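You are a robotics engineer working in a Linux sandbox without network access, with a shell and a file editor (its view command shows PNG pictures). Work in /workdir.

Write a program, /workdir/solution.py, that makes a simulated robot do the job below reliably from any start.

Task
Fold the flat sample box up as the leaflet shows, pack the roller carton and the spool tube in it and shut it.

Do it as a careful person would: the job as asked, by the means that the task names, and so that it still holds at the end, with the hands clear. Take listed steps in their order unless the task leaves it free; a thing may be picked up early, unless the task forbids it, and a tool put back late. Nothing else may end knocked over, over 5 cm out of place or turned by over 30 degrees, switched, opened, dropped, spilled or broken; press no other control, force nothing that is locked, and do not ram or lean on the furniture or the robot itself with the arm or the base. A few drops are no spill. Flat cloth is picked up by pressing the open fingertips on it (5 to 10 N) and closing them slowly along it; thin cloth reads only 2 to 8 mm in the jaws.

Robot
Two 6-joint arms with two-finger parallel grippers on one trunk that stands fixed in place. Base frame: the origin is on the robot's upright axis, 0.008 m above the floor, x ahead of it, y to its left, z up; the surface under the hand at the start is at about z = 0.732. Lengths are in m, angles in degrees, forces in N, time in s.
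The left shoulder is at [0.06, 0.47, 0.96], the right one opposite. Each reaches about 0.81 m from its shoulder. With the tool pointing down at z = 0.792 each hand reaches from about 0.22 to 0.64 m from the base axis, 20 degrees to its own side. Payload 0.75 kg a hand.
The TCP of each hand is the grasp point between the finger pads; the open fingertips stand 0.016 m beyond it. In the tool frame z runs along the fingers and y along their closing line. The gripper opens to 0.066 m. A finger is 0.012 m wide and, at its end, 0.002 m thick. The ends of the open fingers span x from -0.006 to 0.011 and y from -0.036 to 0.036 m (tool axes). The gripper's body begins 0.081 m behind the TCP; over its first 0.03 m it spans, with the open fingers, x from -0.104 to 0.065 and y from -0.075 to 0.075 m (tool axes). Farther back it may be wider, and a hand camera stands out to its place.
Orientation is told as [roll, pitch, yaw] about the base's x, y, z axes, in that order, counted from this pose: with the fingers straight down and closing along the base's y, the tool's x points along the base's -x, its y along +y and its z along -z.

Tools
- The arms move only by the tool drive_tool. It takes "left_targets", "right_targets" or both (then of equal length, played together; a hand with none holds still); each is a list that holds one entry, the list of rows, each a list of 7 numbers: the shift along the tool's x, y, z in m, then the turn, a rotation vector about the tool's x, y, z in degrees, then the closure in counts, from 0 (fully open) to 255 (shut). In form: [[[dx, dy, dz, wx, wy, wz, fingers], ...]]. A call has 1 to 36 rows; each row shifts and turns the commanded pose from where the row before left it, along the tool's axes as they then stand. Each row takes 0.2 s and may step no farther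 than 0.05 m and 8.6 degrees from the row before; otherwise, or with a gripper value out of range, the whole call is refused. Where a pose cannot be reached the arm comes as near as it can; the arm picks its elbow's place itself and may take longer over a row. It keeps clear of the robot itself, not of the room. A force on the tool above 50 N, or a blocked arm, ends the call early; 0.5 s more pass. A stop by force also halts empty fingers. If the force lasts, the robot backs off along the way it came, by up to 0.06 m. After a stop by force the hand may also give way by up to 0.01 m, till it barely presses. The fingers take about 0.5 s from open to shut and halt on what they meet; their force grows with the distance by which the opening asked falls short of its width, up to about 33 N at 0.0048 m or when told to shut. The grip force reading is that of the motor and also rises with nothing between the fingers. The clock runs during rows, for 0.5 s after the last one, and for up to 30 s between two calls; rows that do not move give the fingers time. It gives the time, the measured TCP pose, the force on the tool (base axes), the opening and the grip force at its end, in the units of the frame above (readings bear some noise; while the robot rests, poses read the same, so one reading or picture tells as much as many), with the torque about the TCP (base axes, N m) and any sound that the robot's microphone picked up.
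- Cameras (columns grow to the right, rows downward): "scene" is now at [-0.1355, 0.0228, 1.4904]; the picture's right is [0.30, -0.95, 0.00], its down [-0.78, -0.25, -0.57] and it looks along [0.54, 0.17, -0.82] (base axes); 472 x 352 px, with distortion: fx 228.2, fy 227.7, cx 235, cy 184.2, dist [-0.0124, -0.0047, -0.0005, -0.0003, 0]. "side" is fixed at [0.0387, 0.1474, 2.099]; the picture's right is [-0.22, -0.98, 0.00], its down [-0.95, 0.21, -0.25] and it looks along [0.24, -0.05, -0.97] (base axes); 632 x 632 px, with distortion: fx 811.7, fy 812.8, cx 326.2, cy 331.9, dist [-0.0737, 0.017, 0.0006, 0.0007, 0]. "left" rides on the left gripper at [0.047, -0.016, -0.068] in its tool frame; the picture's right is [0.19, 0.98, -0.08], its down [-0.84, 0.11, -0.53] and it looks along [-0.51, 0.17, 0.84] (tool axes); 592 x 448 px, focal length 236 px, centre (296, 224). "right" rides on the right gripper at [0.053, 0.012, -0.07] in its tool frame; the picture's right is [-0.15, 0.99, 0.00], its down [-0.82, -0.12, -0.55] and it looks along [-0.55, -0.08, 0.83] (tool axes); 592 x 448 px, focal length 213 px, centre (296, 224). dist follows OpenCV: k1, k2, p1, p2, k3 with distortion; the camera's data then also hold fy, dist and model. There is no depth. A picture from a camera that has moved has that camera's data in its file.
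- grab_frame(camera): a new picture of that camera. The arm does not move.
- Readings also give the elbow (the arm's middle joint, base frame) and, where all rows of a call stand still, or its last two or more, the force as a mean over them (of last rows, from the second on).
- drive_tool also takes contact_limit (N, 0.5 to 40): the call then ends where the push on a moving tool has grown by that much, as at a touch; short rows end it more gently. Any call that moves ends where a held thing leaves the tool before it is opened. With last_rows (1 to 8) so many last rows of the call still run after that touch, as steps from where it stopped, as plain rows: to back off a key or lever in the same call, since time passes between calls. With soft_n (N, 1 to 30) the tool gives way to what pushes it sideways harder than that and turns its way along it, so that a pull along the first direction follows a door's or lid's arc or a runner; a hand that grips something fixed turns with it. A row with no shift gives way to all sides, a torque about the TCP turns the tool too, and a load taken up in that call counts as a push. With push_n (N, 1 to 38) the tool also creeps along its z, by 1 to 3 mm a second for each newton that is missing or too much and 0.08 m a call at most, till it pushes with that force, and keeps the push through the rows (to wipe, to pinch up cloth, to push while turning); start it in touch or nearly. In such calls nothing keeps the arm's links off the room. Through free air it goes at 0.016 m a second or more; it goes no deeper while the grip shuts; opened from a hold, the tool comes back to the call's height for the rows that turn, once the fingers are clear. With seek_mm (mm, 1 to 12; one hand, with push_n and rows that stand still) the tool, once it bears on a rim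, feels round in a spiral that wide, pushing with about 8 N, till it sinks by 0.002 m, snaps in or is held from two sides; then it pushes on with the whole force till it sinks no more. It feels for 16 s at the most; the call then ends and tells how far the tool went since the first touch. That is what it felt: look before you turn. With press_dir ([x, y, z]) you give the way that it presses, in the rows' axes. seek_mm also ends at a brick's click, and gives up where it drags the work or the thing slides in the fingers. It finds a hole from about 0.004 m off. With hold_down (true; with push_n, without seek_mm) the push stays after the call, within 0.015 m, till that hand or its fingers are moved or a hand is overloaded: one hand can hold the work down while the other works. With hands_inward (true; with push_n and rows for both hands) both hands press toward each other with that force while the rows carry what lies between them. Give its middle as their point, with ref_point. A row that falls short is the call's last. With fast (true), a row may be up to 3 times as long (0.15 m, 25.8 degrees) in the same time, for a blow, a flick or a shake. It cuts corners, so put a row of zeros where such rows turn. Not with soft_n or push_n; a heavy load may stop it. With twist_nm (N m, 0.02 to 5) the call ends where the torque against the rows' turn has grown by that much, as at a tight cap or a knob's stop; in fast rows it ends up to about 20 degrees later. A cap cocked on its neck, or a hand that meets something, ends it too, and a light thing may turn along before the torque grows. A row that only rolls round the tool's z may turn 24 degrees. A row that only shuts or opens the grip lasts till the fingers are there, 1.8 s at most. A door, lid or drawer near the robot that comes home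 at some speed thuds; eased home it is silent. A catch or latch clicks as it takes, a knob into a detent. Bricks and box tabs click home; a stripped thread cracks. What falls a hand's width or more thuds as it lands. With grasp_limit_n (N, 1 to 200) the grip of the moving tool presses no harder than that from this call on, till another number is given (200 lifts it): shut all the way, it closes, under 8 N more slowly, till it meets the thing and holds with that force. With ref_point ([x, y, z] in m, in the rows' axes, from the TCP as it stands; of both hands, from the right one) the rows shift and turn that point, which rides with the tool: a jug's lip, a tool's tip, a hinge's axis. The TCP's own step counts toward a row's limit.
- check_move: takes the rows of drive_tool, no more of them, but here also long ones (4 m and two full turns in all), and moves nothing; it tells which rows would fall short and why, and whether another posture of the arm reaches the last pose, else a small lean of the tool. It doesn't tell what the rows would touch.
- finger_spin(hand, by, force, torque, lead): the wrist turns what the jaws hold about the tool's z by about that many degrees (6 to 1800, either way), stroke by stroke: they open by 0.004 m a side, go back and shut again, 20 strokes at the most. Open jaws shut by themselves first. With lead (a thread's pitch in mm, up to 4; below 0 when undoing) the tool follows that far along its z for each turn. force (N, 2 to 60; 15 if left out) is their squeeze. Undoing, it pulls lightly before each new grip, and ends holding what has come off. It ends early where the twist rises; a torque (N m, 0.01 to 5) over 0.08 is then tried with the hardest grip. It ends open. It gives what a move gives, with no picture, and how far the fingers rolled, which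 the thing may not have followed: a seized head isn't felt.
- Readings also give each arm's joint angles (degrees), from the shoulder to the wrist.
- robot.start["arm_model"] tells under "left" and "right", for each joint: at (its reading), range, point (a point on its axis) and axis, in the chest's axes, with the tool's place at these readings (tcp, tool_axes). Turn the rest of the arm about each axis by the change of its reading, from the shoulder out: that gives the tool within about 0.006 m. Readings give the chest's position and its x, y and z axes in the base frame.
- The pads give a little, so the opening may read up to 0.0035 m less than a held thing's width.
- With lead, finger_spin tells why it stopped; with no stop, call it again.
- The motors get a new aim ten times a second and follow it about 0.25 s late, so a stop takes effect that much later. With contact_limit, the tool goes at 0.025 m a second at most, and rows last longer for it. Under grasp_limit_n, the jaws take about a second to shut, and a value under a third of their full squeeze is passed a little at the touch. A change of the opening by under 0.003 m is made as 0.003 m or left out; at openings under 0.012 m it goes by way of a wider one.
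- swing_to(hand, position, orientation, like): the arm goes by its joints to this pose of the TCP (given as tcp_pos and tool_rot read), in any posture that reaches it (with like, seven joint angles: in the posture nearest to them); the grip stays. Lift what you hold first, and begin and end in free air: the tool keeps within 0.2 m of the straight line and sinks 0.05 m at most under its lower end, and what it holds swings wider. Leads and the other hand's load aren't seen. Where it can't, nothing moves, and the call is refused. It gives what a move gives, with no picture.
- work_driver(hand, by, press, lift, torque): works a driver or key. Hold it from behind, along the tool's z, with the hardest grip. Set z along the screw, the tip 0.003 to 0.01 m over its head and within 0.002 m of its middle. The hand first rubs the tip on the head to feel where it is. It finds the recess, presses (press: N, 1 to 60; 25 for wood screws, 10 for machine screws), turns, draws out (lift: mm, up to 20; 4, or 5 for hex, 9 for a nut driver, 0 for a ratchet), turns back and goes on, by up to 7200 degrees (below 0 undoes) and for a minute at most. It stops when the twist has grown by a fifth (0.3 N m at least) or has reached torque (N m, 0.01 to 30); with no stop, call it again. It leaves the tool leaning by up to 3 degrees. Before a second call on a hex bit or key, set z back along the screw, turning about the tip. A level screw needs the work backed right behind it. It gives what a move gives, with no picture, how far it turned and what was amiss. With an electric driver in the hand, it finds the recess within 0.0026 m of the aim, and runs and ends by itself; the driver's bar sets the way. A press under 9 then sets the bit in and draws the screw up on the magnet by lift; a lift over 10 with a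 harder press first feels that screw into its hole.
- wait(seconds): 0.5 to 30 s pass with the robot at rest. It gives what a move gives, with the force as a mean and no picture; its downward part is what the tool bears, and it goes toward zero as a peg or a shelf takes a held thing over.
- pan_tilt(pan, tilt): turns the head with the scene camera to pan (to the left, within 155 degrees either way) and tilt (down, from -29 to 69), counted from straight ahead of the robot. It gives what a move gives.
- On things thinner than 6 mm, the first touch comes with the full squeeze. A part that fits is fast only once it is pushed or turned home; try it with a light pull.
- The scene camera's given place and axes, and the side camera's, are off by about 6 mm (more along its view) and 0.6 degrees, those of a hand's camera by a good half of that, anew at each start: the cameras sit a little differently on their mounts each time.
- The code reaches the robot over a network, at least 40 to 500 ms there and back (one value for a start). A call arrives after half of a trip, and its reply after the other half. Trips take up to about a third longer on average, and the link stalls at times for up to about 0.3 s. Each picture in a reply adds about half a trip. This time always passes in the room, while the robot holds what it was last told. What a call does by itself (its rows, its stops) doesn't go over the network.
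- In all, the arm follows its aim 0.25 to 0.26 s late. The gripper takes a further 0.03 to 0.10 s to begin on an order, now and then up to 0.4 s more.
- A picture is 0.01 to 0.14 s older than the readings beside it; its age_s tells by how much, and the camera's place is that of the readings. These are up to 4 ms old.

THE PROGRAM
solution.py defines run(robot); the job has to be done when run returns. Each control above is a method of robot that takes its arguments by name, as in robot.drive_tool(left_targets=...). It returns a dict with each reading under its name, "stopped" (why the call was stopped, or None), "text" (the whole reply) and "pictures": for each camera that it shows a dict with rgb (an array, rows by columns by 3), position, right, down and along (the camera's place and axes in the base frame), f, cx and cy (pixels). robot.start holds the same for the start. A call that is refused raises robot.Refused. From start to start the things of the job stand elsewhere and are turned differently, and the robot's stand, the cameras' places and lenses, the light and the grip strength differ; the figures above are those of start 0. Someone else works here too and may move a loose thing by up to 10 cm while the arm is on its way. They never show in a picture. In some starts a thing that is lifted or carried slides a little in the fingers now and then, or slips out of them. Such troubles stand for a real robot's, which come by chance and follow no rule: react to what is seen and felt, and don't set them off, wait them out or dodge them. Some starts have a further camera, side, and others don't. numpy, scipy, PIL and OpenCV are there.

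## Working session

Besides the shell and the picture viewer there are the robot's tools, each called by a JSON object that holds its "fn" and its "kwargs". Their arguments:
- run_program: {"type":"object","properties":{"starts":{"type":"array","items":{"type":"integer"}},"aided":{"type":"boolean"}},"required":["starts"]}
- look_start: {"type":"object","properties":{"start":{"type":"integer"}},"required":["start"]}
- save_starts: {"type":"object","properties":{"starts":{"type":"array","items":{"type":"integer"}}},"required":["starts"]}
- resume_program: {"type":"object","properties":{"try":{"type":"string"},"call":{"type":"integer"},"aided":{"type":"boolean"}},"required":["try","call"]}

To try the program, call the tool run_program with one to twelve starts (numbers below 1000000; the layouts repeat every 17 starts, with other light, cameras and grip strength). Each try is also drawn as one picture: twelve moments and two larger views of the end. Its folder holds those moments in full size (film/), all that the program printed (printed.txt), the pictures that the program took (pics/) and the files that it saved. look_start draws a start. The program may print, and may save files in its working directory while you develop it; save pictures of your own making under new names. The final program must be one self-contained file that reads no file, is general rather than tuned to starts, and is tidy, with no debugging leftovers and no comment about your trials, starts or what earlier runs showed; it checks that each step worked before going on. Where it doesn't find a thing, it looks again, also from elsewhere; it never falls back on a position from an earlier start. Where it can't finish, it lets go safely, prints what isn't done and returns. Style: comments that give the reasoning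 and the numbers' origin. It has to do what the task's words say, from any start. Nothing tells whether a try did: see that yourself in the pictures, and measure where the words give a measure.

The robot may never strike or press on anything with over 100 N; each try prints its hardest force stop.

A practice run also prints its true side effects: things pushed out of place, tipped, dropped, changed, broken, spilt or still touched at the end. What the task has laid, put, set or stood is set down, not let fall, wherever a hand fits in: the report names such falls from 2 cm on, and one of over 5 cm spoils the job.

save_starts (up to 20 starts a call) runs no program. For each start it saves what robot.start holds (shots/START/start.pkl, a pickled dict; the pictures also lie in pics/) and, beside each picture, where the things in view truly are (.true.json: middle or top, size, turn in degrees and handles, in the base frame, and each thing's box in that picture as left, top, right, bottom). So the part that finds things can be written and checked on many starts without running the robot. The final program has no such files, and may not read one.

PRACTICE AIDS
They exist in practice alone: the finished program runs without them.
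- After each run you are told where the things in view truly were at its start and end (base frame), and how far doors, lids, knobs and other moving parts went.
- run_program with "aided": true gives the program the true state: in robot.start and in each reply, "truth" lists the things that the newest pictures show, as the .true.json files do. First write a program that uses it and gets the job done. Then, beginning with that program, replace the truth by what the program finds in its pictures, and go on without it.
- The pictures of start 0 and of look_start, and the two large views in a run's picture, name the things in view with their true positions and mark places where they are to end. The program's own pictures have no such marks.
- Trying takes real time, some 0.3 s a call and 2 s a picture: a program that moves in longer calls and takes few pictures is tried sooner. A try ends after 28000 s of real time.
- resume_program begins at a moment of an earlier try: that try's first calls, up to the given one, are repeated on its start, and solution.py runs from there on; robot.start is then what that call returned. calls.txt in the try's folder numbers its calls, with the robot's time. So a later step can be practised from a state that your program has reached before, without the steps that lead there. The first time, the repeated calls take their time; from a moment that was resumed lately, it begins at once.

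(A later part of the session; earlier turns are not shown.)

```bash
cd /workdir && cat src/g_pack.py dev/dbg.py dev/e13.py mk.sh sum.py l.sh o.sh
```

```text
# ---------------------------------------------------------------- packing and shutting

def outside(frames, panel, x, y):
    """A point (mm, as on the flat blank) of a panel's outer face, and the way out from it."""
    R, t = frames[panel]
    return t + R @ [x * MM, y * MM, -CARD / 2], -R[:, 2]


def spanning(first, second, flip, roll):
    """The pose with one fingertip on each of two faces. The fingers point as far down as they
    can, and are then rolled about the line between their tips."""
    closing = unit(second[0] - first[0])
    along = rot(roll * DEG * closing) @ unit(closing * closing[2] - EZ)
    # A finger's end is 10 mm wide, so one corner touches before its middle does.
    a, b = (p + n * 5 * MM * abs(n @ np.cross(closing, along)) for p, n in (first, second))
    closing = unit(b - a)
    axes = aimed(along - closing * (along @ closing), flip * closing)
    return Pose((a + b) / 2 - 3.4 * MM * axes[:, 0], axes, np.linalg.norm(b - a))


class Job(Folder):

    def carry(self, name, goals, height, lift):
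        """Takes an item across its width and sets it down at the best of these places."""
        width = ITEMS[name][1]

        def pose(flip, lean, tilt, along, place, level, opening=min(width + 0.024, OPEN)):
            above = 6 + 5 * abs(math.sin(lean * DEG)) + opening / MM / 3 * abs(math.sin(tilt * DEG))
            return on_panel((rz(place[2]), np.array([*place[:2], level])), (along, 0, above),
                            rx(tilt * DEG) @ ry(lean * DEG) @ aimed(-EZ, flip * EY), opening)

        def path(grip, goal):
            ends = pose(*grip, *self.items[name]), pose(*grip, goal, height, width + 0.01)
            return [ends[0], *(ends[0].toward(ends[1], k).but(lift * EZ) for k in np.linspace(0, 1, 4)), ends[1]]

        def awkward(flip, lean, tilt, along):
            return abs(lean) / 200 + abs(tilt) * width + abs(along) / 100
        for _ in range(4):
            frames, planned = self.est.frames(), self.items[name][0]
            grips = {h: sorted((self.risk(h, [(pose(*g, *self.items[name]), frames)], (name, "bottom"), (), 2.5) + awkward(*g), g)
                               for g in itertools.product(FLIPS, (0, -15, 15, -30, 30, -37, 37, -45, 45), (0, -12, 12, -22, 22), (0, -22, 22)))
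                     for h in HANDS}
            ways = [(h, g, k, turn) for h in HANDS for cost, g in grips[h][:20] if cost < 2.5
                    for k in range(len(goals)) for turn in (0, math.pi)]
            hand, grip, k, turn = self.choose(
                "carry the " + name, ways, lambda _, g, k, turn: [(p, frames) for p in path(g, goals[k] + [0, 0, turn])],
                (name, "bottom"), dislike=lambda _, g, k, turn: awkward(*g) + k / 40)
            self.take_turn(hand)
            self.travel(hand, pose(*grip, *self.items[name]).but(-0.09 * pose(*grip, *self.items[name]).axes[:, 2]))
            if self.still_there(name, hand, planned):
                self.move(0.06, rest=2, **{hand: pose(*grip, *self.items[name]).but(0.028 * EZ)})
                if self.still_there(name, hand, planned):
                    break
        else:
            raise Stuck("the " + name + " is not where it was")
        first, *rest = path(grip, goals[k] + [0, 0, turn])
        self.move(0.04, rest=1, **{hand: [first.but(0.024 * EZ), first]})
        # Light card, so a light grip: 8 N carries it with a wide margin.
        self.move(0.05, rest=8, grasp_limit_n=8, **{hand: first.but(opening=SHUT)})
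        try:
            for leg, speed in ((rest[:1], 0.05), (rest[1:-1], 0.1), (rest[-1:], 0.05)):
                if abs(self.est.opening[hand] - width) > 0.007:
                    raise Stuck("the " + name + " is not in the fingers")
                self.move(speed, rest=1, go_on=0, **{hand: [p.but(opening=SHUT) for p in leg]})
        finally:
            self.put_item(name, np.array([*self.tip(hand)[:2], goals[k][2]]))
        self.withdraw(hand, lift + 0.01, width + 0.01)

    def still_there(self, name, hand, planned):
        """Looks at an item from close by; if it has gone, seeks it."""
        if not self.find_item(name, self.view(hand)):
            self.park(hand)
            self.locate(name)
            return False
        change = self.items[name][0] - planned
        change[2] = wrap(2 * change[2]) / 2
        self.put_item(name, planned + change)
        return (abs(change) < [0.02, 0.02, 15 * DEG]).all()

    def set_aside(self, name, zone):
        """Puts an item on a free spot of the bench, outside this outline and in easy reach."""
        edge, place = rim(item_corners(name)[[0, 2, 6, 4]], 6, 0)[0], self.items[name][0]
        spots = np.mgrid[0.26:0.7:0.02, -0.1:0.6:0.02, 0:math.pi:30 * DEG].reshape(3, -1).T
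        points = np.array([placed(edge, spot, self.bench()) for spot in spots])
        second, = set(ITEMS) - {name}
        reach = np.linalg.norm(spots[:, :2] - SHOULDER["left"][:2], axis=1)
        room = np.min([clearance(zone, points), clearance(placed(item_corners(second), *self.items[second]), points),
                       -self.off_bench(points).max(1), points[..., 0].min(1) - 0.2, reach - 0.2,
                       [from_solid(self.obstacles["leaflet"], p).min() - 0.04 for p in points]], 0)
        cost = 10 * np.maximum(0.05 - room, 0) + np.linalg.norm(spots[:, :2] - place[:2], axis=1) + 1.5 * np.maximum(reach - 0.55, 0)
        order = np.argsort(cost)
        self.carry(name, spots[np.r_[order[:16], order[16:256:8]]], self.bench(), 0.032)
        self.locate(name)

    def make_room(self):
        """Moves the items out of the way that the blank will take."""
        self.choose_station()
        # The hand that raises the front needs 50 mm of clear bench before the inner wall's edge.
        needed = np.r_[EDGE_POINT, brick((-40, 40), (225,), (0,))]
        zone = np.vstack([placed(EDGE_POINT, self.place(), 0)] + [placed(needed, self.station(x), 0) for x in (NEAR, FAR)])
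        for name in ITEMS:
            if clearance(zone, placed(rim(item_corners(name)[[0, 2, 6, 4]], 6, 0)[0], *self.items[name])) < 0.015:
                self.set_aside(name, zone)

    def first_side(self):
        self.calibrate("right", [(0.32, 15, 0), (0.24, 30, 60)])
        for hand, s in (("right", 1), ("left", -1)):
            self.calibrate(hand, [(0.2, 30, 90 * s), (0.21, 45, -30 * s), (0.21, 15, 150 * s)])
        self.raise_side(2)

    def second_side(self):
        """The blank now lies where the rest is done, so the arms' errors are taken there too."""
        for hand in (self.busy, other(self.busy)):
            s = 1 if hand == "right" else -1
            self.calibrate(hand, [(0.2, 0, -30 * s), (0.2, 15, 90 * s)])
        self.raise_side(1)

    def pack(self, name, y):
        """Lays an item across the box, clear of where the wings and the flap will come down."""
        def packed():
            middle, axes = self.est.box_pose()
            corners = (placed(item_corners(name), *self.items[name]) - middle) @ axes
            return (abs(corners[:, :2] - [0, -2 * MM]) < [0.073, 0.059]).all() and abs(corners[:, 1].mean() - y * MM) < 0.014
        for _ in range(3):
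            middle, axes = self.est.box_pose()
            if not packed():
                try:
                    self.carry(name, [np.array([*(middle + y * MM * axes[:, 1])[:2], self.place()[2]])], self.bench() + CARD, 0.064)
                except Cramped:
                    self.set_aside(name, card_points(self.est.frames()))
            self.inspect(self.busy, 0)
            if not self.find_item(name, self.view(self.busy)):
                self.locate(name)
            if packed():
                return
        raise Stuck("the " + name + " does not lie flat in the box")

    def on_wing(self, s, flip, roll, back, lid, wing, squeeze=0):
        """One fingertip on the lid and the other on a wing, near its free edge."""
        frames = self.shape(back=back, lid=lid, **{"wing+": wing, "wing-": wing})
        pose = spanning(outside(frames, "lid", s * (56 - wing / 4), -222),
                        outside(frames, "wing+" if s > 0 else "wing-", s * 111, -222), flip, s * roll)
        return pose.but(push=frames["bottom"][0] @ [-s * squeeze, 0, 0] + 2.5 * frames["lid"][0][:, 2]), frames

    def tuck_wings(self):
        """The wings meet the sides when the lid is at 44 degrees, and pass inside them only
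        while both are pushed past square. The two hands' pushes cancel, so the box stays put."""
        goal = np.array([MIDWAY, 0, -18 * DEG])
        _, hold, _ = self.take_side(["side-"], ["left"], goal, places=(20,), height=38, back=90, lid=44)
        self.slide("left", goal)
        self.move(0.05, left=hold(90).but(push=press(15)))

        def rise(flip, last_roll):
            back, lid = self.est.angle("back"), self.est.angle("lid")
            stages = [(back, lid)] + [(max(b, back), max(l, lid)) for b, l in ((60, 12), (75, 15), (88, 18), (90, 32), (90, 44))]
            return [self.on_wing(1, flip, np.interp(b + l, (45, 90, 134), (72, 58, last_roll)), b, l, 45) for b, l in stages]
        touched = ("lid", "wing+", "wing-")
        _, *far = self.choose("raise the lid", itertools.product(["right"], FLIPS, (35, 45)),
                              lambda _, *way: rise(*way) + [self.on_wing(1, *way, 90, 62, 100)], touched)
        start = rise(*far)[0][0]
        self.travel("right", start.but(-0.025 * start.axes[:, 2]), touched)
        self.look(*HANDS)
        path = [pose for pose, _ in rise(*far)]
        self.est.expect("back", 90, 2)
        self.est.expect("lid", 42, 3)
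        self.move(0.05, right=path)
        self.withdraw("left", 0.07, 0.024)
        _, *near = self.choose("reach the near wing", itertools.product(["left"], FLIPS, (5, -5, 15)),
                               lambda _, *way: [self.on_wing(-1, *way, 90, *s) for s in ((43, 45), (34, 100), (62, 100))],
                               touched, self.on_wing(1, *far, 90, 62, 100)[:1])
        start = self.on_wing(-1, *near, 90, 43, 45)[0]
        self.travel("left", start.but(-0.04 * start.axes[:, 2]))
        self.look(*HANDS)

        def together(*stages):
            self.move(0.03, rest=1, right=[self.on_wing(1, *far, 90, *s)[0] for s in stages],
                      left=[self.on_wing(-1, *near, 90, *s)[0] for s in stages])
        together((43, 45), (39, 65, 1), (34, 85, 4), (34, 103, 6), (46, 103, 6), (56, 103, 6))
        if min(self.tip(hand)[2] - self.aim(hand).tip[2] for hand in HANDS) > 0.007:
            raise Stuck("a wing sits on a side")
        together((62, 98, 5), (62, 70))
        for crease, angle in (("lid", 62), ("wing+", 87), ("wing-", 87)):
            self.est.expect(crease, angle, 3)
        self.withdraw("left")

    def tuck_flap(self):
        """One finger lowers the lid while the other holds the flap past square. The right hand
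        takes that push from behind the back wall."""
        def shape(lid, flap):
            return self.shape(back=90, lid=lid, flap=flap)

        def on_flap(flip, roll, lid, flap, squeeze=0, depth=26):
            frames = shape(lid, flap)
            pose = spanning(outside(frames, "lid", 0, -215), outside(frames, "flap", 0, -260.3 - depth), flip, roll)
            return pose.but(push=frames["bottom"][0] @ [0, -squeeze, -3 - 3 * (lid > 70)])

        def on_top(flip, roll, lid, newtons):
            """The second finger comes down on the front wall, so the lid ends flush with that."""
            frames = shape(lid, 90)
            return spanning(outside(frames, "lid", 0, -235), outside(frames, "lid", 0, -268), flip, roll).but(push=press(newtons))

        def behind(flip, roll, newtons=0):
            frames = self.shape(back=90)
            return spanning(outside(frames, "back", -28, -108), outside(frames, "back", 28, -108),
                            flip, roll).but(push=newtons * frames["bottom"][0][:, 1])
        lid = self.est.angle("lid")
        _, *way = self.choose("tuck the flap in", itertools.product(["left"], FLIPS, (0, -15, 15, -30, 30)),
                              lambda _, *way: [(on_flap(*way, *s), shape(*s)) for s in ((lid, 50), (77, 103))], NAMES,
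                              [self.aim("right")], lambda _, flip, roll: abs(roll) / 200)
        self.travel("left", on_flap(*way, lid, 50).but(0.03 * EZ))
        self.look("left")
        self.require(back=80, lid=54)
        lid = max(self.est.angle("lid"), 62)
        self.move(0.04, left=on_flap(*way, lid, 50))
        self.withdraw("right")
        _, *prop = self.choose("back the box", itertools.product(["right"], FLIPS, (50, 40, 60)),
                               lambda _, *prop: [(behind(*prop), self.shape(back=90))], NAMES, [self.aim("left")])
        self.travel("right", behind(*prop).but(-0.03 * behind(*prop).axes[:, 2]))
        self.look(*HANDS)
        self.move(0.04, right=behind(*prop))
        stages = [(lid, 80, 4), (lid + 1, 103, 7), (70, 103, 7), (77, 101, 7)]
        self.move(0.03, left=[on_flap(*way, *s) for s in stages], right=[behind(*prop, s[2] + 3) for s in stages])
        self.move(0.03, left=[on_flap(*way, 79, 70, 0, 12), on_flap(*way, 80, 0, 0, 12)], right=behind(*prop, 2))
        self.move(0.03, rest=25, left=[on_top(*way, *s) for s in ((82, 4), (86, 6), (90, 8), (90, 16))],
                  right=[behind(*prop, newtons) for newtons in (2, 3, 5, 10)])
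        self.est.expect("lid", 90, 6)
        self.est.expect("flap", 87, 6)
        self.withdraw("right")
        self.withdraw("left")

    def shut(self):
        for name in ITEMS:
            self.obstacles.pop(name, None)       # they lie below the rim, and go where the box goes
        if self.est.angle("back") < 75 or self.est.angle("lid") < 54:
            self.tuck_wings()
        self.tuck_flap()
        self.take_turn("left")
        self.inspect("left", 40)
        self.require(back=82, lid=84, flap=55)

    def let_go(self):
        """Sets down an item that is in the fingers, frees both hands and draws them back."""
        for hand in HANDS:
            pose = Pose(*self.est.hand_pose(hand), self.aim(hand).opening)
            if np.linalg.norm(pose.tip - PARKED[hand].tip) < 0.03:
                continue
            if pose.opening == SHUT and any(np.linalg.norm(pose.tip[:2] - place[:2]) < 0.02 for place, _ in self.items.values()):
                with contextlib.suppress(Stuck):
                    self.move(0.03, contact_limit=8, **{hand: pose.but((self.bench() + 0.009 - pose.tip[2]) * EZ)})
            with contextlib.suppress(Stuck):
                self.withdraw(hand, 0.07, min(self.est.opening[hand] + 0.024, OPEN))
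            self.swing(hand, self.aim(hand).but(max(self.bench() + 0.16 - self.aim(hand).tip[2], 0.02) * EZ))
            self.swing(hand, PARKED[hand])
        for crease in CREASES:
            if self.est.angle(crease) > 5:
                self.est.expect(crease, self.est.angle(crease), 8)

    def steps(self):
        return [("find the things on the bench", self.survey),
< truncated lines 262-287 >
...  self.let_go()
        return mishap


def run(robot):
    job = Job(robot)
    steps = job.steps()
    for number, (_, step) in enumerate(steps):
        if mishap := job.attempt(step):
            print(f"Stopped: {mishap}. Not done: {'; '.join(name for name, _ in steps[number:])}.")
            return
    job.let_go()
    print("The box is folded, packed and shut.")


def overlay(est, pic, text='', scale=1):
    im = np.clip(255 * (pic.rgb[..., ::-1] / 255) ** 0.75, 0, 255).astype(np.uint8).copy()
    which, agree, on_card = getattr(est, 'agreed', (np.zeros(0, int), [], []))
    uv = pic.project(est.outline(pic, est.frames(), which)[0])
    if pic.camera not in HANDS:
        c = pic.project(est.box_pose()[0] + [0, 0, .03]); r = 0.3 * pic.focal[0] / np.linalg.norm(pic.eye - est.box_pose()[0]); k = 296 / r
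        im = cv2.warpAffine(im, np.array([[k, 0, 296 - k * c[0]], [0, k, 224 - k * c[1]]]), (592, 448), flags=cv2.INTER_CUBIC); uv = (uv - c) * k + [296, 224]
    for q, a, c in zip(uv, agree, on_card):
        cv2.circle(im, tuple(np.round(q * 4).astype(int)), 4, ((255, 255, 0) if c else (0, 255, 0)) if a else ((255, 0, 255) if c else (0, 0, 255)), -1, cv2.LINE_AA, 2)
    if pic.camera in HANDS: im = im[::-1, ::-1].copy()
    cv2.putText(im, text, (4, 18), 0, 0.6, (0, 255, 255), 2)
    return im


import pickle, os, sys, traceback
class Dev:
    more = False; log = []; calls = 0; out = None; n = 0; keys = None
def say(*a):
    if Dev.out is None: Dev.out = open('out.txt', 'w')
    print(*a, file=Dev.out, flush=True)
def f1(v, k=1): return '[' + ' '.join('%.1f' % (x * k) for x in v) + ']'
SHORT = {'left side': 'side+', 'right side': 'side-', 'left front ear': 'front ear+', 'right front ear': 'front ear-', 'left back ear': 'back ear+', 'right back ear': 'back ear-', 'front wall': 'front', 'wall top': 'top', 'inner wall': 'inner', 'back wall': 'back', 'lid': 'lid', 'lid flap': 'flap', 'left lid wing': 'wing+', 'right lid wing': 'wing-'}
def true_angles(r): return {SHORT[t['name'][16:]]: t['now'] for t in r.get('truth', []) if 'now' in t}
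def truth_line(r):
    b = [t for t in r.get('truth', []) if t['name'] == 'flat sample box']
    a = ' '.join('%s=%.0f' % (k.replace('ront ear', 'e').replace('ack ear', 'e'), v) for k, v in sorted(true_angles(r).items()) if abs(v) >= 1)
    return ('box %s %.0f t%.0f ' % (f1(b[0]['centre'], 1000).replace('.0', ''), (b[0]['yaw'] + 360) % 360 - 180, b[0]['tilt']) if b else '') + a
def short(k): return k.replace('ront ear', 'e').replace('ack ear', 'e')
_call = Rig.call
def dev_call(self, tool, **kw):
    try: r = _call(self, tool, **kw)
    except self.robot.Refused as e:
        Dev.calls += Dev.count_refused; say('REFUSED', tool, str(e)[:200]); raise
    Dev.calls += 1
    Dev.log.append((Dev.calls, tool, {h: (a.command.copy(), a.wanted.copy(), a.way.copy()) for h, a in self.arms.items()}, r, pickle.dumps(dev_pack(self)) if tool == 'grab_frame' else None))
    Dev.truth = {**Dev.truth, **true_angles(r)}
    for t in r.get('truth', []):
        if 'centre' in t: Dev.things[t['name']] = t
    if tool in ('drive_tool', 'swing_to', 'wait'):
        s = '%d %s t%.0f' % (Dev.calls, tool[:2], r['t'])
        for h in HANDS:
            if h + '_targets' in kw or kw.get('hand') == h:
                o, R = self.est.box_pose()
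                s += ' %s b%s e%s F%s w%.1f' % (h[0].upper(), f1((self.tip(h) - o) @ R, 1000), f1((self.tip(h) - self.aim(h).tip) @ R, 1000), f1(r.get(h + '_mean force', r[h + '_force']) @ R), r[h + '_gripper_width'] * 1000)
                if Dev.more: s += ' T%s g%.0f' % (f1(np.array(r[h + '_torque']) @ R, 10), r[h + '_grasp_force'])
        ex = {k: v for k, v in r.items() if v and not k.startswith(('left_', 'right_', 'left joints', 'right joints', 'chest', 'head')) and k not in ('t', 'text', 'truth', 'pictures') and not k.startswith('stopped in')}
        tl = truth_line(r)
        ta = {k: round(v) for k, v in true_angles(r).items()}; old = Dev.keys or ('', {}); bx = tl[:tl.find(' ', tl.find(' t') + 1)] if tl.startswith('box') else ''
        ch = ' '.join('%s=%d' % (short(k), v) for k, v in sorted(ta.items()) if abs(v - old[1].get(k, 0)) >= 3)
        num = lambda b: np.array([float(x) for x in re.findall(r'-?\d+', b)])
        if bx and old[0] and (abs(num(bx) - num(old[0])) < [3, 3, 2, 2, 2]).all(): bx = old[0]
        say(s, bx if bx != old[0] else '', ch, ex or ''); Dev.keys = (bx or old[0], {**old[1], **{k: v for k, v in ta.items() if abs(v - old[1].get(k, 0)) >= 3}})
    return r
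Rig.call = dev_call; Dev.truth = {}; Dev.things = {}; Dev.count_refused = 0
_fit = Estimate.fit
def dev_fit(self, pic):
    self.agreed = (np.zeros(0, int), [], [])
    f = _fit(self, pic)
    if Dev.calls:
        b = self.x[self.at['box']]; t = Dev.things.get('flat sample box')
        say('   fit', pic.camera, '%.2f' % f[0], f1(b[:3] - (t['centre'] if t else 0), 1000), '%.1f' % (wrap(b[5] - ((t['yaw'] - 180) * DEG if t else 0)) / DEG),
            ' '.join('%s=%.0f(%.0f)' % (short(c), self.angle(c), v) for c, v in sorted(Dev.truth.items()) if abs(self.angle(c) - v) > 4) if t else
            '| ' + ' '.join('%s=%.0f' % (short(c), self.angle(c)) for c in CREASES if abs(self.angle(c)) > 4))
        cv2.imwrite('o%03d_%s.jpg' % (pic.number, pic.camera), overlay(self, pic, '%d %s %.2f' % (pic.number, pic.camera, f[0])))
    return f
Estimate.fit = dev_fit
_picture = Rig.picture
def dev_picture(self, camera):
    pic = _picture(self, camera); pic.number = Dev.calls
    return pic
Rig.picture = dev_picture
_find_item = Surveyor.find_item
def dev_find_item(self, name, view):
    self.last = (0, 0); ok = _find_item(self, name, view); t = Dev.things.get(name); p = self.items.get(name, [np.zeros(3)])[0]
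    say('  item', Dev.calls, name[:5], view.pic.camera, ok, '%.2f %.2f' % self.last, f1(p[:2] - (t['centre'][:2] if t else 0), 1000), '%.0f' % (wrap(2 * (p[2] - (t['yaw'] * DEG if t else 0))) / 2 / DEG))
    pic = view.pic; im = np.clip(255 * (pic.rgb[..., ::-1] / 255) ** 0.75, 0, 255).astype(np.uint8).copy()
    if name in self.items: cv2.polylines(im, [cv2.convexHull(np.int32(pic.project(placed(item_corners(name), *self.items[name])).clip(-3000, 3000)))], True, (0, 255, 0) if ok else (0, 0, 255))
    im = cv2.resize(im[::-1, ::-1] if pic.camera in HANDS else im, (592, 448)); cv2.putText(im, '%d %s' % (pic.number, name), (4, 18), 0, 0.6, (0, 255, 255), 2)
    cv2.imwrite('o%03d_%s.jpg' % (pic.number, pic.camera), im)
    return ok
Surveyor.find_item = dev_find_item
CLASSES = ('Arm', 'Pose', 'Estimate', 'Job')
def dev_pack(o):
    if type(o).__name__ in CLASSES: return ('@', type(o).__name__, dev_pack({k: v for k, v in o.__dict__.items() if k != 'robot'}))
    if isinstance(o, dict): return {k: dev_pack(v) for k, v in o.items()}
    if isinstance(o, list): return [dev_pack(v) for v in o]
    return o
def dev_unpack(o):
    if isinstance(o, tuple) and len(o) == 3 and isinstance(o[0], str) and o[0] == '@':
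        x = object.__new__(globals()[o[1]]); x.__dict__.update(dev_unpack(o[2])); return x
    if isinstance(o, dict): return {k: dev_unpack(v) for k, v in o.items()}
    if isinstance(o, list): return [dev_unpack(v) for v in o]
    return o
def checkpoint(rig, name):
    r = rig.call('wait', seconds=0.5)
    pickle.dump((np.array(r['left_tcp_pos'] + r['right_tcp_pos'] + [r['t'] / 1000]), Dev.calls, name, dev_pack(rig), Dev.truth, Dev.things), open('/workdir/ck/%s_%d.pkl' % (os.path.basename(os.getcwd()), Dev.calls), 'wb'))
    say('CHECKPOINT', name, os.path.basename(os.getcwd()), Dev.calls, 't%.0f' % r['t'])
def restore(robot):
    import glob
    r = robot.start
    if r['t'] == 0: return Job(robot), 0
    k = np.array(r['left_tcp_pos'] + r['right_tcp_pos'] + [r['t'] / 1000])
    best = min((pickle.load(open(f, 'rb')) for f in sorted(glob.glob('/workdir/ck/*_%s_*.pkl' % os.path.basename(os.getcwd()).split('_')[1]))[::-1]), key=lambda c: np.linalg.norm(c[0] - k))
    rig = dev_unpack(best[3]); rig.robot = robot; Dev.calls = best[1]; Dev.truth, Dev.things = best[4:]; say('restored', best[1], best[2], '%.4f' % np.linalg.norm(best[0] - k))
    return rig, best[2]
def snap(rig, *cams):
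    for c in cams:
        pic = rig.picture(c); rig.est.agreed = (np.zeros(0, int), [], [])
        cv2.imwrite('o%03d_%s.jpg' % (Dev.calls, c), overlay(rig.est, pic, '%d %s' % (Dev.calls, c)))
_choose = Planner.choose
def dev_choose(self, what, options, path_of, touched=(), partner=(), dislike=None, limit=2.5):
    import time; t0 = time.process_time(); options = list(options)
    try: o = _choose(self, what, options, path_of, touched, partner, dislike, limit); bad = None
    except Stuck as e: o = _choose(self, what, options, path_of, touched, partner, dislike, 1e12); bad = e
    m = {}
    for p, f in path_of(*o):
        for n, v in self.margins(o[0], p, f, touched, partner): m[n] = min(m.get(n, 99), v)
    low = ' '.join('%s=%.0f' % nv for nv in m.items() if nv[1] < 15)
    if not what.startswith(('move the', 'look from')) or min(m.values()) < 5: say('  plan', what, *(x if isinstance(x, (str, tuple, dict, type(None))) else '%g' % round(float(x), 3) for x in o), '|', low, '%.0fs' % (time.process_time() - t0))
    if bad: raise bad
    return o
Planner.choose = dev_choose
_let_go = Job.let_go
def dev_let_go(self):
    e = sys.exc_info()
    if e[1]: say('MISHAP', Dev.calls, str(e[1])[:150], '@', '>'.join(f.name for f in traceback.extract_tb(e[2])[1:] if not f.name.startswith(('dev_', '<'))))
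    Dev.mishaps += bool(e[1])
    if Dev.mishaps > Dev.allowed: raise SystemError('mishap')
    _let_go(self)
Job.let_go = dev_let_go; Dev.mishaps = 0; Dev.allowed = 99; Dev.until = 99
def run(robot):
    job, at = restore(robot)
    try:
        for number, (name, step) in list(enumerate(job.steps()))[at:Dev.until]:
            say('STEP', number, name)
            mishap = job.attempt(step)
            if mishap: say('FAILED', mishap); print('FAILED', number); return
            checkpoint(job, number + 1)
        job.let_go(); say('DONE', Dev.mishaps); print('DONE')
    except Exception as e: say('EXC', traceback.format_exc()[-30 if isinstance(e, SystemError) else -700:]); print("EXC")
    finally: pickle.dump(Dev.log, open('log.pkl', 'wb'))
def restore_log(robot, name, call):
    """state at the picture that follows this call"""
    log = pickle.load(open('/workdir/runs/%s/log.pkl' % name, 'rb'))
    for e in log:
        if e[0] <= call:
            Dev.truth = {**Dev.truth, **true_angles(e[3])}
            for t in e[3].get('truth', []):
                if 'centre' in t: Dev.things[t['name']] = t
    rig = dev_unpack(pickle.loads([e for e in log if e[0] == call + 1][0][4])); rig.robot = robot; Dev.calls = call
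    return rig
def run(robot):
    name = os.path.basename(os.getcwd()).split('_')[1]
    call, hand, hold = {'start0': (46, 'left', (('side+',), 1, -50, 0)), 'start3': (124, 'left', (('side-',), -1, 50, 0)), 'start9': (119, 'right', (('side+',), -1, 50, 0)), 'start2': (71, 'right', (('side+',), -1, -25, 0))}[name]
    self = restore_log(robot, '035_' + name, call); Dev.more = True
    width_mm, inset = 48.2, 11.8
    def pose(creases, flip, along, lean, tilt, width, height=0, inset=11.8):
        parent, at, out, _ = PANELS[creases[0]]
        hinge = np.cross(out, EZ)
        axes = rot(tilt * DEG * hinge) @ rot(lean * DEG * out) @ aimed(-EZ, flip * out)
        height += 1.5 + 5 * abs(math.sin(lean * DEG))
        return on_panel(self.est.frames()[parent], at / MM - inset * out + along * hinge + height * EZ, axes, width, -flip)
    self.look(hand)
    try:
        def stuck(): t = Dev.things['flat sample box']; return t['tilt'] > 0.6 or t['centre'][2] > z0 + 0.001
        z0 = Dev.things['flat sample box']['centre'][2]
        def test(tilt, n):
            say('tilt', tilt, n)
            self.move(0.05, rest=5, **{hand: [pose(*hold, tilt, OPEN, 12), pose(*hold, tilt, OPEN, 3)] + [pose(*hold, tilt, OPEN).but(push=press(n * k)) for k in (0, .3, .6, 1)]})
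            self.move(0.05, **{hand: pose(*hold, tilt, OPEN, 12)})
            return stuck()
        if any(test(tilt, n) for tilt, n in ((20, 50), (30, 35), (30, 50), (38, 22), (38, 35), (46, 12), (46, 22), (46, 35), (46, 50))):
            say('STUCK')
            for tilt in (25, 10, 0):
                self.move(0.05, **{hand: [self.aim(hand).but(-0.012 * EZ), pose(*hold, tilt, OPEN, 0)]})
                self.move(0.05, **{hand: pose(*hold, tilt, OPEN, 12)})
                if not stuck(): break
    except Stuck as e: say(e)
    pickle.dump(Dev.log, open('log.pkl', 'wb'))
#!/bin/bash
cd /workdir; cat src/*.py dev/dbg.py dev/$1.py > solution.py; python3 -m py_compile solution.py
import sys,glob,re,os
ds=sorted(glob.glob('/workdir/runs/*')); n=int(sys.argv[1]) if len(sys.argv)>1 else 1
for d in ds[-n:]:
    if not os.path.exists(d+'/out.txt'): print(d,'no log'); continue
    print('==',d.split('/')[-1],end=' '); c=0
    for l in open(d+'/out.txt'):
        l=l.rstrip(); m=re.match(r'(\d+) (dr|sw|wa) t\d+',l)
        if m:
            c=int(m[1])
            if '{' in l: print('<%d %s>'%(c,l[l.index('{')+1:][:90]),end=' ')
        elif l.startswith('CHECKPOINT'): print('%s:%s'%(l.split()[1],l.split()[3]),end=' ')
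        elif l.startswith('  plan'):
            if re.search(r'=-([3-9]|\d\d)',l.split('|')[-1]): print('\n  ',c,l.strip(),end=' ')
        elif l.startswith('  item'):
            if 'False' in l: print('\n',l,end=' ')
        elif l.startswith(('STEP','   fit')): pass
        elif l.strip(): print('\n  ',l[:220],end=' ')
    print()
#!/bin/bash
# l.sh from to [run]: only the lines in this range
cd /workdir; python3 - "$@" <<'Q'
import sys,glob,re
a=sys.argv[1:]; lo,hi=int(a[0]),int(a[1])
d=sorted(glob.glob('runs/'+(a[2] if len(a)>2 else '*')))[-1]; n=0
for l in open(d+'/out.txt'):
    l=l.rstrip(); m=re.match(r'(\d+) (dr|sw|wa) t\d+',l)
    if m: n=int(m[1])
    if lo<=n<=hi:
        l=re.sub(r' (dr) t\d+','',l); l=re.sub(r'([bF])\[(.*?)\]',lambda m:m[1]+'['+' '.join('%.0f'%float(x) for x in m[2].split())+']',l)
        print(l[:200])
Q
#!/bin/bash
# o.sh [from-call] [to-call] [run]: full lines only within the range, outside it only events
cd /workdir; python3 - "$@" <<'P'
import sys,glob,re
a=sys.argv[1:]; lo=int(a[0]) if a else 10**6; hi=int(a[1]) if len(a)>1 else 10**6
d=sorted(glob.glob('runs/'+(a[2] if len(a)>2 else '')+'*'))[-1]; n=0; buf=''
for l in open(d+'/out.txt'):
    l=l.rstrip(); m=re.match(r'(\d+) (dr|sw|wa) t\d+',l)
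    if m: n=int(m[1])
    if lo<=n<=hi: print(buf,end='\n' if buf else ''); buf=''; print(l[:260]); continue
    if m:
        r=re.sub(r' [LR] b\[.*?\] e\[.*?\] F\[.*?\] w[-\d.]+|box \[.*?\] -?\d+ t\d+','',l[m.end():]).strip()
        if r: buf+=' %d:%s'%(n,r[:170])
    elif l.startswith('   fit'):
        if '(' in l or float(l.split()[2])<.6: buf+=' <'+' '.join(l.split()[1:3]+l.split()[7:])+'>'
    else: print(buf,end='\n' if buf else ''); buf=''; print(l[:200])
print(buf)
P
```

```bash
cd /workdir && sed -n 258,292p src/g_pack.py; cat src/b_vision.py
```

```text
                self.est.expect(crease, self.est.angle(crease), 8)

    def steps(self):
        return [("find the things on the bench", self.survey),
                ("clear the room that the blank needs", self.make_room),
                ("fold up the first side", self.first_side),
                ("fold up the second side", self.second_side),
                ("fold in the back ears", lambda: self.fold_ears("back")),
                ("fold in the front ears", lambda: self.fold_ears("front")),
                ("fold up the front wall", self.raise_front),
                ("roll the front wall over into its slots", self.lock_front),
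                ("fold up the back wall", self.raise_back),
                ("fold in the wings and the flap", self.fold_wings),
                ("pack the roller carton", lambda: self.pack("roller carton", 14)),
                ("pack the spool tube", lambda: self.pack("spool tube", -39)),
                ("shut the lid", self.shut)]

    def attempt(self, step, tries=4):
        """Does a step. After a mishap it lets go, looks at how things stand and tries again.
        Gives the last mishap if the step is still not done."""
        mishap = None
        for _ in range(tries):
            try:
                if mishap and self.bench_edges is not None:
                    self.inspect(self.busy)
                return step()
            except (Stuck, self.robot.Refused) as why:
                mishap = str(why)
                with contextlib.suppress(self.robot.Refused):
                    self.let_go()
        return mishap


def run(robot):
    job = Job(robot)


# ---------------------------------------------------------------- pictures

class Picture:
    """One camera picture with its lens. The pose is the given one until it is corrected."""

    def __init__(self, camera, data):
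        self.camera = camera
        self.rgb = cv2.GaussianBlur(data["rgb"].astype(np.float32), (0, 0), 0.8)
        self.size = np.array(self.rgb.shape[1::-1])
        self.focal = np.array([data["f"], data.get("fy", data["f"])])
        self.centre = np.array([data["cx"], data["cy"]]) - 0.5
        self.dist = np.array(data.get("dist", np.zeros(5)), float)
        u, _, v = np.linalg.svd(np.array([data["right"], data["down"], data["along"]]).T)
        self.given = (np.array(data["position"], float), u @ v)
        self.eye, self.axes = self.given
        red, blue = self.rgb[..., 0], self.rgb[..., 2]
        self.warmth = (red - blue) / (red + blue + 12)     # hardly changed by shade
        self.light = np.log(self.rgb.sum(-1) + 20)

    def project(self, points):
        d = (points - self.eye) @ self.axes
        xy = d[..., :2] / np.maximum(d[..., 2:], 1e-3)
        if self.dist.any():
            k1, k2, p1, p2, k3 = self.dist
            x, y = xy[..., 0], xy[..., 1]
            r2 = np.minimum(x * x + y * y, 3.0)
            k = 1 + r2 * (k1 + r2 * (k2 + r2 * k3))
            xy = np.stack([x * k + 2 * p1 * x * y + p2 * (r2 + 2 * x * x),
                           y * k + p1 * (r2 + 2 * y * y) + 2 * p2 * x * y], -1)
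        return xy * self.focal + self.centre

    def shows(self, points, margin=2):
        uv = self.project(points)
        ahead = (points - self.eye) @ self.axes[:, 2] > 0.015
        return ahead & (uv > margin).all(-1) & (uv < self.size - 1 - margin).all(-1)

    def rays(self, uv):
        lens = np.array([[self.focal[0], 0, self.centre[0]], [0, self.focal[1], self.centre[1]], [0, 0, 1]])
        xy = cv2.undistortPoints(uv[:, None].astype(float), lens, self.dist)[:, 0]
        return np.c_[xy, np.ones(len(xy))] @ self.axes.T


def sample(image, uv):
    return map_coordinates(image, [uv[..., 1], uv[..., 0]], order=1, mode="nearest")


def card_hits(frames, eye, rays):
    """For each panel and ray, the multiple of the ray at which it meets the panel (or inf)."""
    hits = np.full((len(NAMES), len(rays)), np.inf)
    for number, name in enumerate(NAMES):
        R, t = frames[name]
        o, d = (eye - t) @ R, rays @ R
        k = -o[2] / np.where(abs(d[:, 2]) < 1e-9, 1e-9, d[:, 2])
        meets = (k > 0) & (panel_at(o[0] + k * d[:, 0], o[1] + k * d[:, 1]) == number)
        hits[number, meets] = k[meets]
    return hits


def solid_hits(solids, eye, rays):
    """The multiple of each ray at which it first enters one of the (planes, margin) solids."""
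    first = np.full(len(rays), np.inf)
    for planes, margin in solids:
        gap = planes[:, :3] @ eye + planes[:, 3] - margin
        if gap.max() < 0:
            continue                   # a camera's own bracket
        rate = rays @ planes[:, :3].T
        k = -gap / np.where(abs(rate) < 1e-12, 1e-12, rate)
        enter = np.where(rate < 0, k, 0).max(1)
        leave = np.where(rate >= 0, k, np.inf).min(1)
        first = np.where(enter < leave, np.minimum(first, enter), first)
    return first


DECK = solid(brick((-300, 170), (-600, 600), (790, 833)))     # seen in the head camera


# ---------------------------------------------------------------- the estimate

class Estimate:
    """One Kalman filter over all that the pictures can tell: the arms' errors, the cameras'
    mounts, the box's pose and its crease angles. The blank itself is the calibration target."""

    def __init__(self, start):
        # Spreads follow the robot's description: some degrees in the wrist, some mm in the rest.
        arm = np.r_[np.array([1, 1, 1, 2.5, 2.5, 2.5, 0.5, 0.7, 1.2, 1.2, 0.7]) * DEG,
                    [6 * MM] * 3, [0.5 * DEG] * 2]
        blocks = {"box": [0.02, 0.02, 0.012, 1e-4, 1e-4, 5 * DEG], "creases": [1e-4] * len(CREASES)}
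        for hand in HANDS:
            blocks[hand + " arm"] = arm
            blocks[hand + " rest"] = self.REST
            blocks[hand] = [3 * MM, 3 * MM, 7 * MM] + [0.4 * DEG] * 3
        for camera in ("scene", "side"):
            blocks[camera] = [6 * MM, 6 * MM, 12 * MM] + [0.7 * DEG] * 3
        ends = np.cumsum([len(b) for b in blocks.values()])
        self.at = {k: np.arange(e - len(b), e) for (k, b), e in zip(blocks.items(), ends)}
        self.at.update({c: self.at["creases"][i] for i, c in enumerate(CREASES)}, place=self.at["box"][[0, 1, 5]])
        self.x = np.zeros(ends[-1])
        self.x[self.at["box"][:3]] = 0.4, 0, 0.74      # somewhere ahead, at about the bench's told height
        self.P = np.diag(np.concatenate(list(blocks.values())) ** 2)
        self.card_warmth = {}
        self.joints, self.opening, self.mount = {}, {}, {}
        self.take_readings(start)
        for hand in HANDS:
            tip, R = forward(hand, self.joints[hand])[:2]
            eye, axes = Picture(hand, start["pictures"][hand]).given
            self.mount[hand] = ((eye - tip) @ R, R.T @ axes)

    # What the fitted arm model leaves unexplained at any one pose.
    REST = np.array([1.0 * MM] * 3 + [0.25 * DEG] * 3)

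    def take_readings(self, reply):
        for hand in HANDS:
            R = Rotation.from_euler("xyz", reply[hand + "_tool_rot"], degrees=True).as_matrix() @ DOWN
            self.move_arm(hand, inverse(hand, reply[hand + "_tcp_pos"] + TIP * R[:, 2], R))
            self.opening[hand] = reply[hand + "_gripper_width"]

    def move_arm(self, hand, q):
        """The unexplained rest belongs to a posture, so it fades as the joints turn."""
        keep = math.exp(-np.linalg.norm(wrap(q - self.joints.get(hand, q))) / (60 * DEG))
        i = self.at[hand + " rest"]
        self.x[i] *= keep
        self.P[i] *= keep
        self.P[:, i] *= keep
        self.P[i, i] += (1 - keep ** 2) * self.REST ** 2
        self.joints[hand] = q

    def hand_pose(self, hand, q=None, slopes=False):
        """Where the fingertips truly are at these joint readings."""
        q = self.joints[hand] if q is None else q
        a, rest = self.x[self.at[hand + " arm"]], self.x[self.at[hand + " rest"]]
        load = weight_torques(hand, q)
        true = q + a[:6] + np.r_[0, a[6:11]] * load
        tip, R = forward(hand, true)[:2]
        lean, arm = rot([a[14], a[15], 0]), tip - SHOULDER[hand]
        pose = (SHOULDER[hand] + lean @ arm + a[11:14] + rest[:3], rot(rest[3:]) @ lean @ R)
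        if not slopes:
            return pose
        J, A = jacobian(hand, true), np.zeros((6, len(self.x)))
        A[:, self.at[hand + " arm"]] = np.c_[J, (J * load)[:, 1:], np.eye(6)[:, :3],
                                             np.r_[np.cross(EX, arm), EX], np.r_[np.cross(EY, arm), EY]]
        A[:, self.at[hand + " rest"]] = np.eye(6)
        return (*pose, A)

    def joints_for(self, hand, tip, R, rounds=3):
        """The joint readings at which the fingertips truly have this pose."""
        aim, axes = np.array(tip, float), R
        for _ in range(rounds):
            p, Q = self.hand_pose(hand, inverse(hand, aim, axes))
            aim, axes = aim + np.clip(tip - p, -0.03, 0.03), R @ Q.T @ axes
        return inverse(hand, aim, axes)

    def place_camera(self, pic):
        """Corrects the picture's pose; returns that pose's slopes by the state."""
        A = np.zeros((6, len(self.x)))
        eye, axes = pic.given
        if pic.camera in HANDS:
            tip, R, A = self.hand_pose(pic.camera, slopes=True)
            offset, turn = self.mount[pic.camera]
            eye, axes = tip + R @ offset, R @ turn
            A[:3] += np.cross(A[3:].T, eye - tip).T
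        i = self.at[pic.camera]
        pic.eye, pic.axes = eye + axes @ self.x[i[:3]], axes @ rot(self.x[i[3:]])
        A[:3, i[:3]] = A[3:, i[3:]] = axes
        return A

    def box_pose(self):
        b = self.x[self.at["box"]]
        return b[:3], rot([b[3], b[4], 0]) @ rz(b[5])

    def angles(self):
        return dict(zip(CREASES, self.x[self.at["creases"]]))

    def angle(self, crease):
        return self.x[self.at[crease]] / DEG

    def doubt(self, crease):
        return math.sqrt(self.P[self.at[crease], self.at[crease]]) / DEG

    def frames(self):
        return folded(self.angles(), *self.box_pose())

    def reset(self, i, value, spread):
        self.x[i] = value
        self.P[i] = 0
        self.P[:, i] = 0
        self.P[i, i] = np.square(spread)

    def expect(self, crease, degrees, spread):
        self.reset(self.at[crease], degrees * DEG, spread * DEG)

    def loosen_box(self):
        """Any touch may have shifted the box a little, and creases creep once they are bent."""
        i, creases = self.at["place"], self.at["creases"]
        self.P[i, i] += np.square([2.5 * MM, 2.5 * MM, 1.2 * DEG])
        floor = np.where(self.x[creases] > 4 * DEG, 2.5 * DEG, 0.8 * DEG) ** 2
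        self.P[creases, creases] = np.maximum(self.P[creases, creases], floor)

    def robot_solids(self, camera):
        solids = [(DECK, 0.01)]
        for hand in HANDS:
            tip, R = self.hand_pose(hand)
            margin = 1.5 * MM if hand == camera else 6 * MM
            solids += [(solid(tip + part @ R.T), margin) for part in hand_parts(self.opening[hand])]
            points = forward(hand, self.joints[hand])[3]
            cube = brick(*[(-40, 40)] * 3)
            solids += [(solid(np.vstack([points[k] + cube, points[k + 1] + cube])), 0) for k in (1, 2)]
        return solids

    def outline(self, pic, frames, which):
        """The chosen edge samples as this camera sees them: place, way along and way out.
        Where the cut face is turned to the camera, the outline is the card's far rim."""
        R = np.array([frames[n][0] for n in NAMES])[EDGE_PANEL[which]]
        t = np.array([frames[n][1] for n in NAMES])[EDGE_PANEL[which]]
        p = t + np.einsum("nij,nj->ni", R, EDGE_POINT[which])
        out, face = np.einsum("nij,nj->ni", R, EDGE_NORMAL[which]), R[:, :, 2]
        view = pic.eye - p
        rim = -np.sign((view * face).sum(1) * (view * out).sum(1))
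        p = p + rim[:, None] * face * CARD / 2
        along = np.cross(face, out)
        across = unit(np.cross(along, pic.eye - p) + 1e-12)
        across *= np.where((across * out).sum(1) < 0, -1, 1)[:, None]
        return p, along, across

    def visible_edges(self, pic, frames, solids, which):
        """Those of the edge samples that are in plain view, and whether card lies behind them."""
        bend = np.array([frames[c][0][:, 2] @ frames[PANELS[c][0]][0][:, 2] for c in CREASES] + [0])
        which = which[bend[EDGE_CREASE[which]] < math.cos(35 * DEG)]
        p, _, across = self.outline(pic, frames, which)
        rays = p - pic.eye
        far = np.linalg.norm(rays, axis=1)
        beside = across * (3 * far / pic.focal[0])[:, None]
        seen = pic.shows(p, 4)
        for shift in (-beside, beside):
            hits = card_hits(frames, pic.eye, rays + shift)
            hits[EDGE_PANEL[which], np.arange(len(which))] = np.inf
            seen &= hits.min(0) > 1 - (5 * MM + 6 * far / pic.focal[0]) / far
            seen &= solid_hits(solids, pic.eye, rays + shift) > 1
        on_card = np.isfinite(hits.min(0))
        return which[seen], on_card[seen]

    def card_mask(self, pic):
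        """1 on card, 0 elsewhere. The bench is 0.19 to 0.38 less warm than the card under any
        light, the black hands and the white leaflet lie between, the yellow carton far above."""
        card = self.card_warmth.get(pic.camera)
        low, high = (0.085, 0.5) if card is None else (card - 0.12, card + 0.22)
        return np.clip(np.minimum(pic.warmth - low, high - pic.warmth) / 0.06 + 0.5, 0, 1)

    def edge_strength(self, pic, mask, uv, normal, steps, on_card):
        """How much like the expected edge the picture is, at these steps along each normal."""
        at = uv[:, None] + steps[None, :, None] * normal[:, None]

        def across(image, pixels):
            return sample(image, at - pixels * normal[:, None]), sample(image, at + pixels * normal[:, None])
        inside, outside = across(mask, 2.0)
        warm = np.subtract(*across(pic.rgb[..., 0] - 0.8 * pic.rgb[..., 2], 1.0))
        shade = np.subtract(*across(pic.light, 1.0))
        free = inside * (1 - 0.8 * outside) * np.maximum(warm, 0) / 25
        return np.where(on_card[:, None], inside * outside * abs(shade) / 0.1, free)

    def fit(self, pic):
        """Draws the model's edges onto those of the picture. The measurements are trusted more
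        from round to round, and each is sought only as far off as the estimate is unsure."""
        x0, information = self.x.copy(), np.linalg.inv(self.P)
        P, mask = self.P, self.card_mask(pic)
        for turn, slack in enumerate((40, 20, 10, 5, 2, 0, 0)):
            A = self.place_camera(pic)
            frames = self.frames()
            if turn in (0, 2, 4):
                which, on_card = self.visible_edges(pic, frames, self.robot_solids(pic.camera),
                                                    np.arange(len(EDGE_PANEL)))
                if len(which) < 10:
                    self.x = x0
                    return 0.0, 0
            p, along, across = self.outline(pic, frames, which)
            uv = pic.project(p)
            slope = np.stack([(pic.project(p + 1e-5 * e) - uv) / 1e-5 for e in np.eye(3)], -1)
            normal = unit(np.einsum("nij,nj->ni", slope, along)[:, ::-1] * [1, -1] + 1e-9)
            normal *= np.sign(np.einsum("ni,nij,nj->n", normal, slope, across))[:, None]
            g = np.einsum("ni,nij->nj", normal, slope)
            J = -np.c_[g, np.cross(p - pic.eye, g)] @ A
            J[:, self.at["box"]] = np.c_[g, np.cross(p - frames["bottom"][1], g)]
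            for k, crease in enumerate(CREASES):
                (R, t), (_, at, out, _) = frames[crease], PANELS[crease]
                J[:, self.at[crease]] = (np.cross(p - t - R @ at, g) @ R @ np.cross(out, EZ)
                                         * HANGS[EDGE_PANEL[which], k])
            own = np.hypot(0.5, 0.4 * MM * np.linalg.norm(g, axis=1)) * np.where(on_card, 1.6, 1)
            unsure = np.minimum(np.sqrt(((J @ P) * J).sum(1) + 4 * own ** 2), 25)
            steps = np.arange(-1, 1.001, 1 / 50) * max(2.5 * unsure.max(), 8)
            strength = self.edge_strength(pic, mask, uv, normal, steps, on_card)
            peak = (strength >= np.roll(strength, 1, 1)) & (strength > np.roll(strength, -1, 1))
            score = np.minimum(strength, 1) * peak * np.exp(-0.5 * (steps / (1.5 * unsure[:, None])) ** 2)
            best = score[:, 1:-1].argmax(1) + 1
            a, b, c = (strength[np.arange(len(best)), best + k] for k in (-1, 0, 1))
            miss = steps[best] + (steps[1] - steps[0]) * np.clip(
                0.5 * (a - c) / np.minimum(a - 2 * b + c, -1e-6), -1, 1)
            found = (b > 0.35) & (abs(miss) < 3 * unsure)
            trust = found * np.minimum(b, 1) / ((2.5 * own) ** 2 + slack ** 2)
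            change = np.zeros(len(x0))
            for shrink in (1, 0.6, 0.35):
                scale = np.maximum(shrink * unsure, 1.5 * own)
                w = trust / (1 + ((miss - J @ change) / scale) ** 2) ** 2
                P = np.linalg.inv(information + (J.T * w) @ J)
                change = P @ (J.T @ (w * miss) + information @ (x0 - self.x))
            self.x = self.x + change
        agree = found & (abs(miss - J @ change) < 3 * own)
        self.P = (P + P.T) / 2
        self.place_camera(pic)
        self.agreed = (which, agree, on_card)
        free = agree & ~on_card
        if free.sum() > 40 and pic.camera not in self.card_warmth:
            self.card_warmth[pic.camera] = float(np.median(sample(pic.warmth, (uv - 4 * normal)[free])))
        return free.sum() / max((~on_card).sum(), 1), (~on_card).sum()

    def fit_fingers(self, pic):
        """The open fingers' outline in their own camera tells how that sits on its bracket."""
        i = self.at[pic.camera]
        offset, turn = self.mount[pic.camera]
        share = np.linspace(0.12, 0.88, 8)[:, None]
        ends = [finger_end(side, self.opening[pic.camera]) for side in (1, -1)]
        rims = [(e[a] + share * (e[b] - e[a]), e[b] - e[a], e.mean(0))
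                for e in ends for a, b in ((0, 2), (0, 4), (3, 7))]
        p, along, middle = (np.vstack([np.broadcast_to(r[k], (8, 3)) for r in rims]) for k in range(3))

        def seen(m, points):
            pic.eye, pic.axes = offset + turn @ m[:3], turn @ rot(m[3:])
            return pic.project(points)
        uv = seen(self.x[i], p)
        normal = unit((seen(self.x[i], p + 0.01 * along) - uv)[:, ::-1] * [1, -1])
        normal *= np.sign(((uv - seen(self.x[i], middle)) * normal).sum(1))[:, None]
        red = np.log(pic.rgb[..., 0] + 10)

        def step_up(at, n):
            return sample(red, at + 1.5 * n) - sample(red, at - 1.5 * n)
        # The bracket may be 10 mm off, which is many pixels this near: search before fitting.
        tries = np.random.default_rng(0).multivariate_normal(self.x[i], 1.5 * self.P[np.ix_(i, i)], 3000)
        m = max(tries, key=lambda m: np.clip(step_up(seen(m, p), 2 * normal), 0, 0.5).sum())
        for reach in (6, 3, 2):
            uv, steps = seen(m, p), np.arange(-reach, reach, 0.1)
            rise = step_up(uv[:, None] + steps[:, None] * normal[:, None], normal[:, None])
            rise *= sample(pic.rgb[..., 0], uv[:, None] + steps[:, None] * normal[:, None]) + 10
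            miss = steps[rise.argmax(1)]
            w = (rise.max(1) > 25) / (1 + (2 * miss / reach) ** 2) ** 2 / 1.5 ** 2
            J = np.zeros((len(p), len(self.x)))
            J[:, i] = np.array([((seen(m + 1e-5 * e, p) - uv) * normal).sum(1) / 1e-5 for e in np.eye(6)]).T
            P = np.linalg.inv(np.linalg.inv(self.P) + (J.T * w) @ J)
            x = self.x + P @ J.T @ (w * (miss + J[:, i] @ (m - self.x[i])))
            m = x[i]
        good = ((rise.max(1) > 25) & (abs(miss) < 1.2)).reshape(2, -1).mean(1).min() > 0.6
        if good:
            self.x, self.P = x, (P + P.T) / 2
        self.place_camera(pic)
        return good

    def attach(self, pic):
        """A hand's picture carries that arm's newest reading in its camera's place."""
        if pic.camera in HANDS:
            offset, turn = self.mount[pic.camera]
            R = pic.given[1] @ turn.T
            self.move_arm(pic.camera, inverse(pic.camera, pic.given[0] - R @ offset, R))
        self.place_camera(pic)
```

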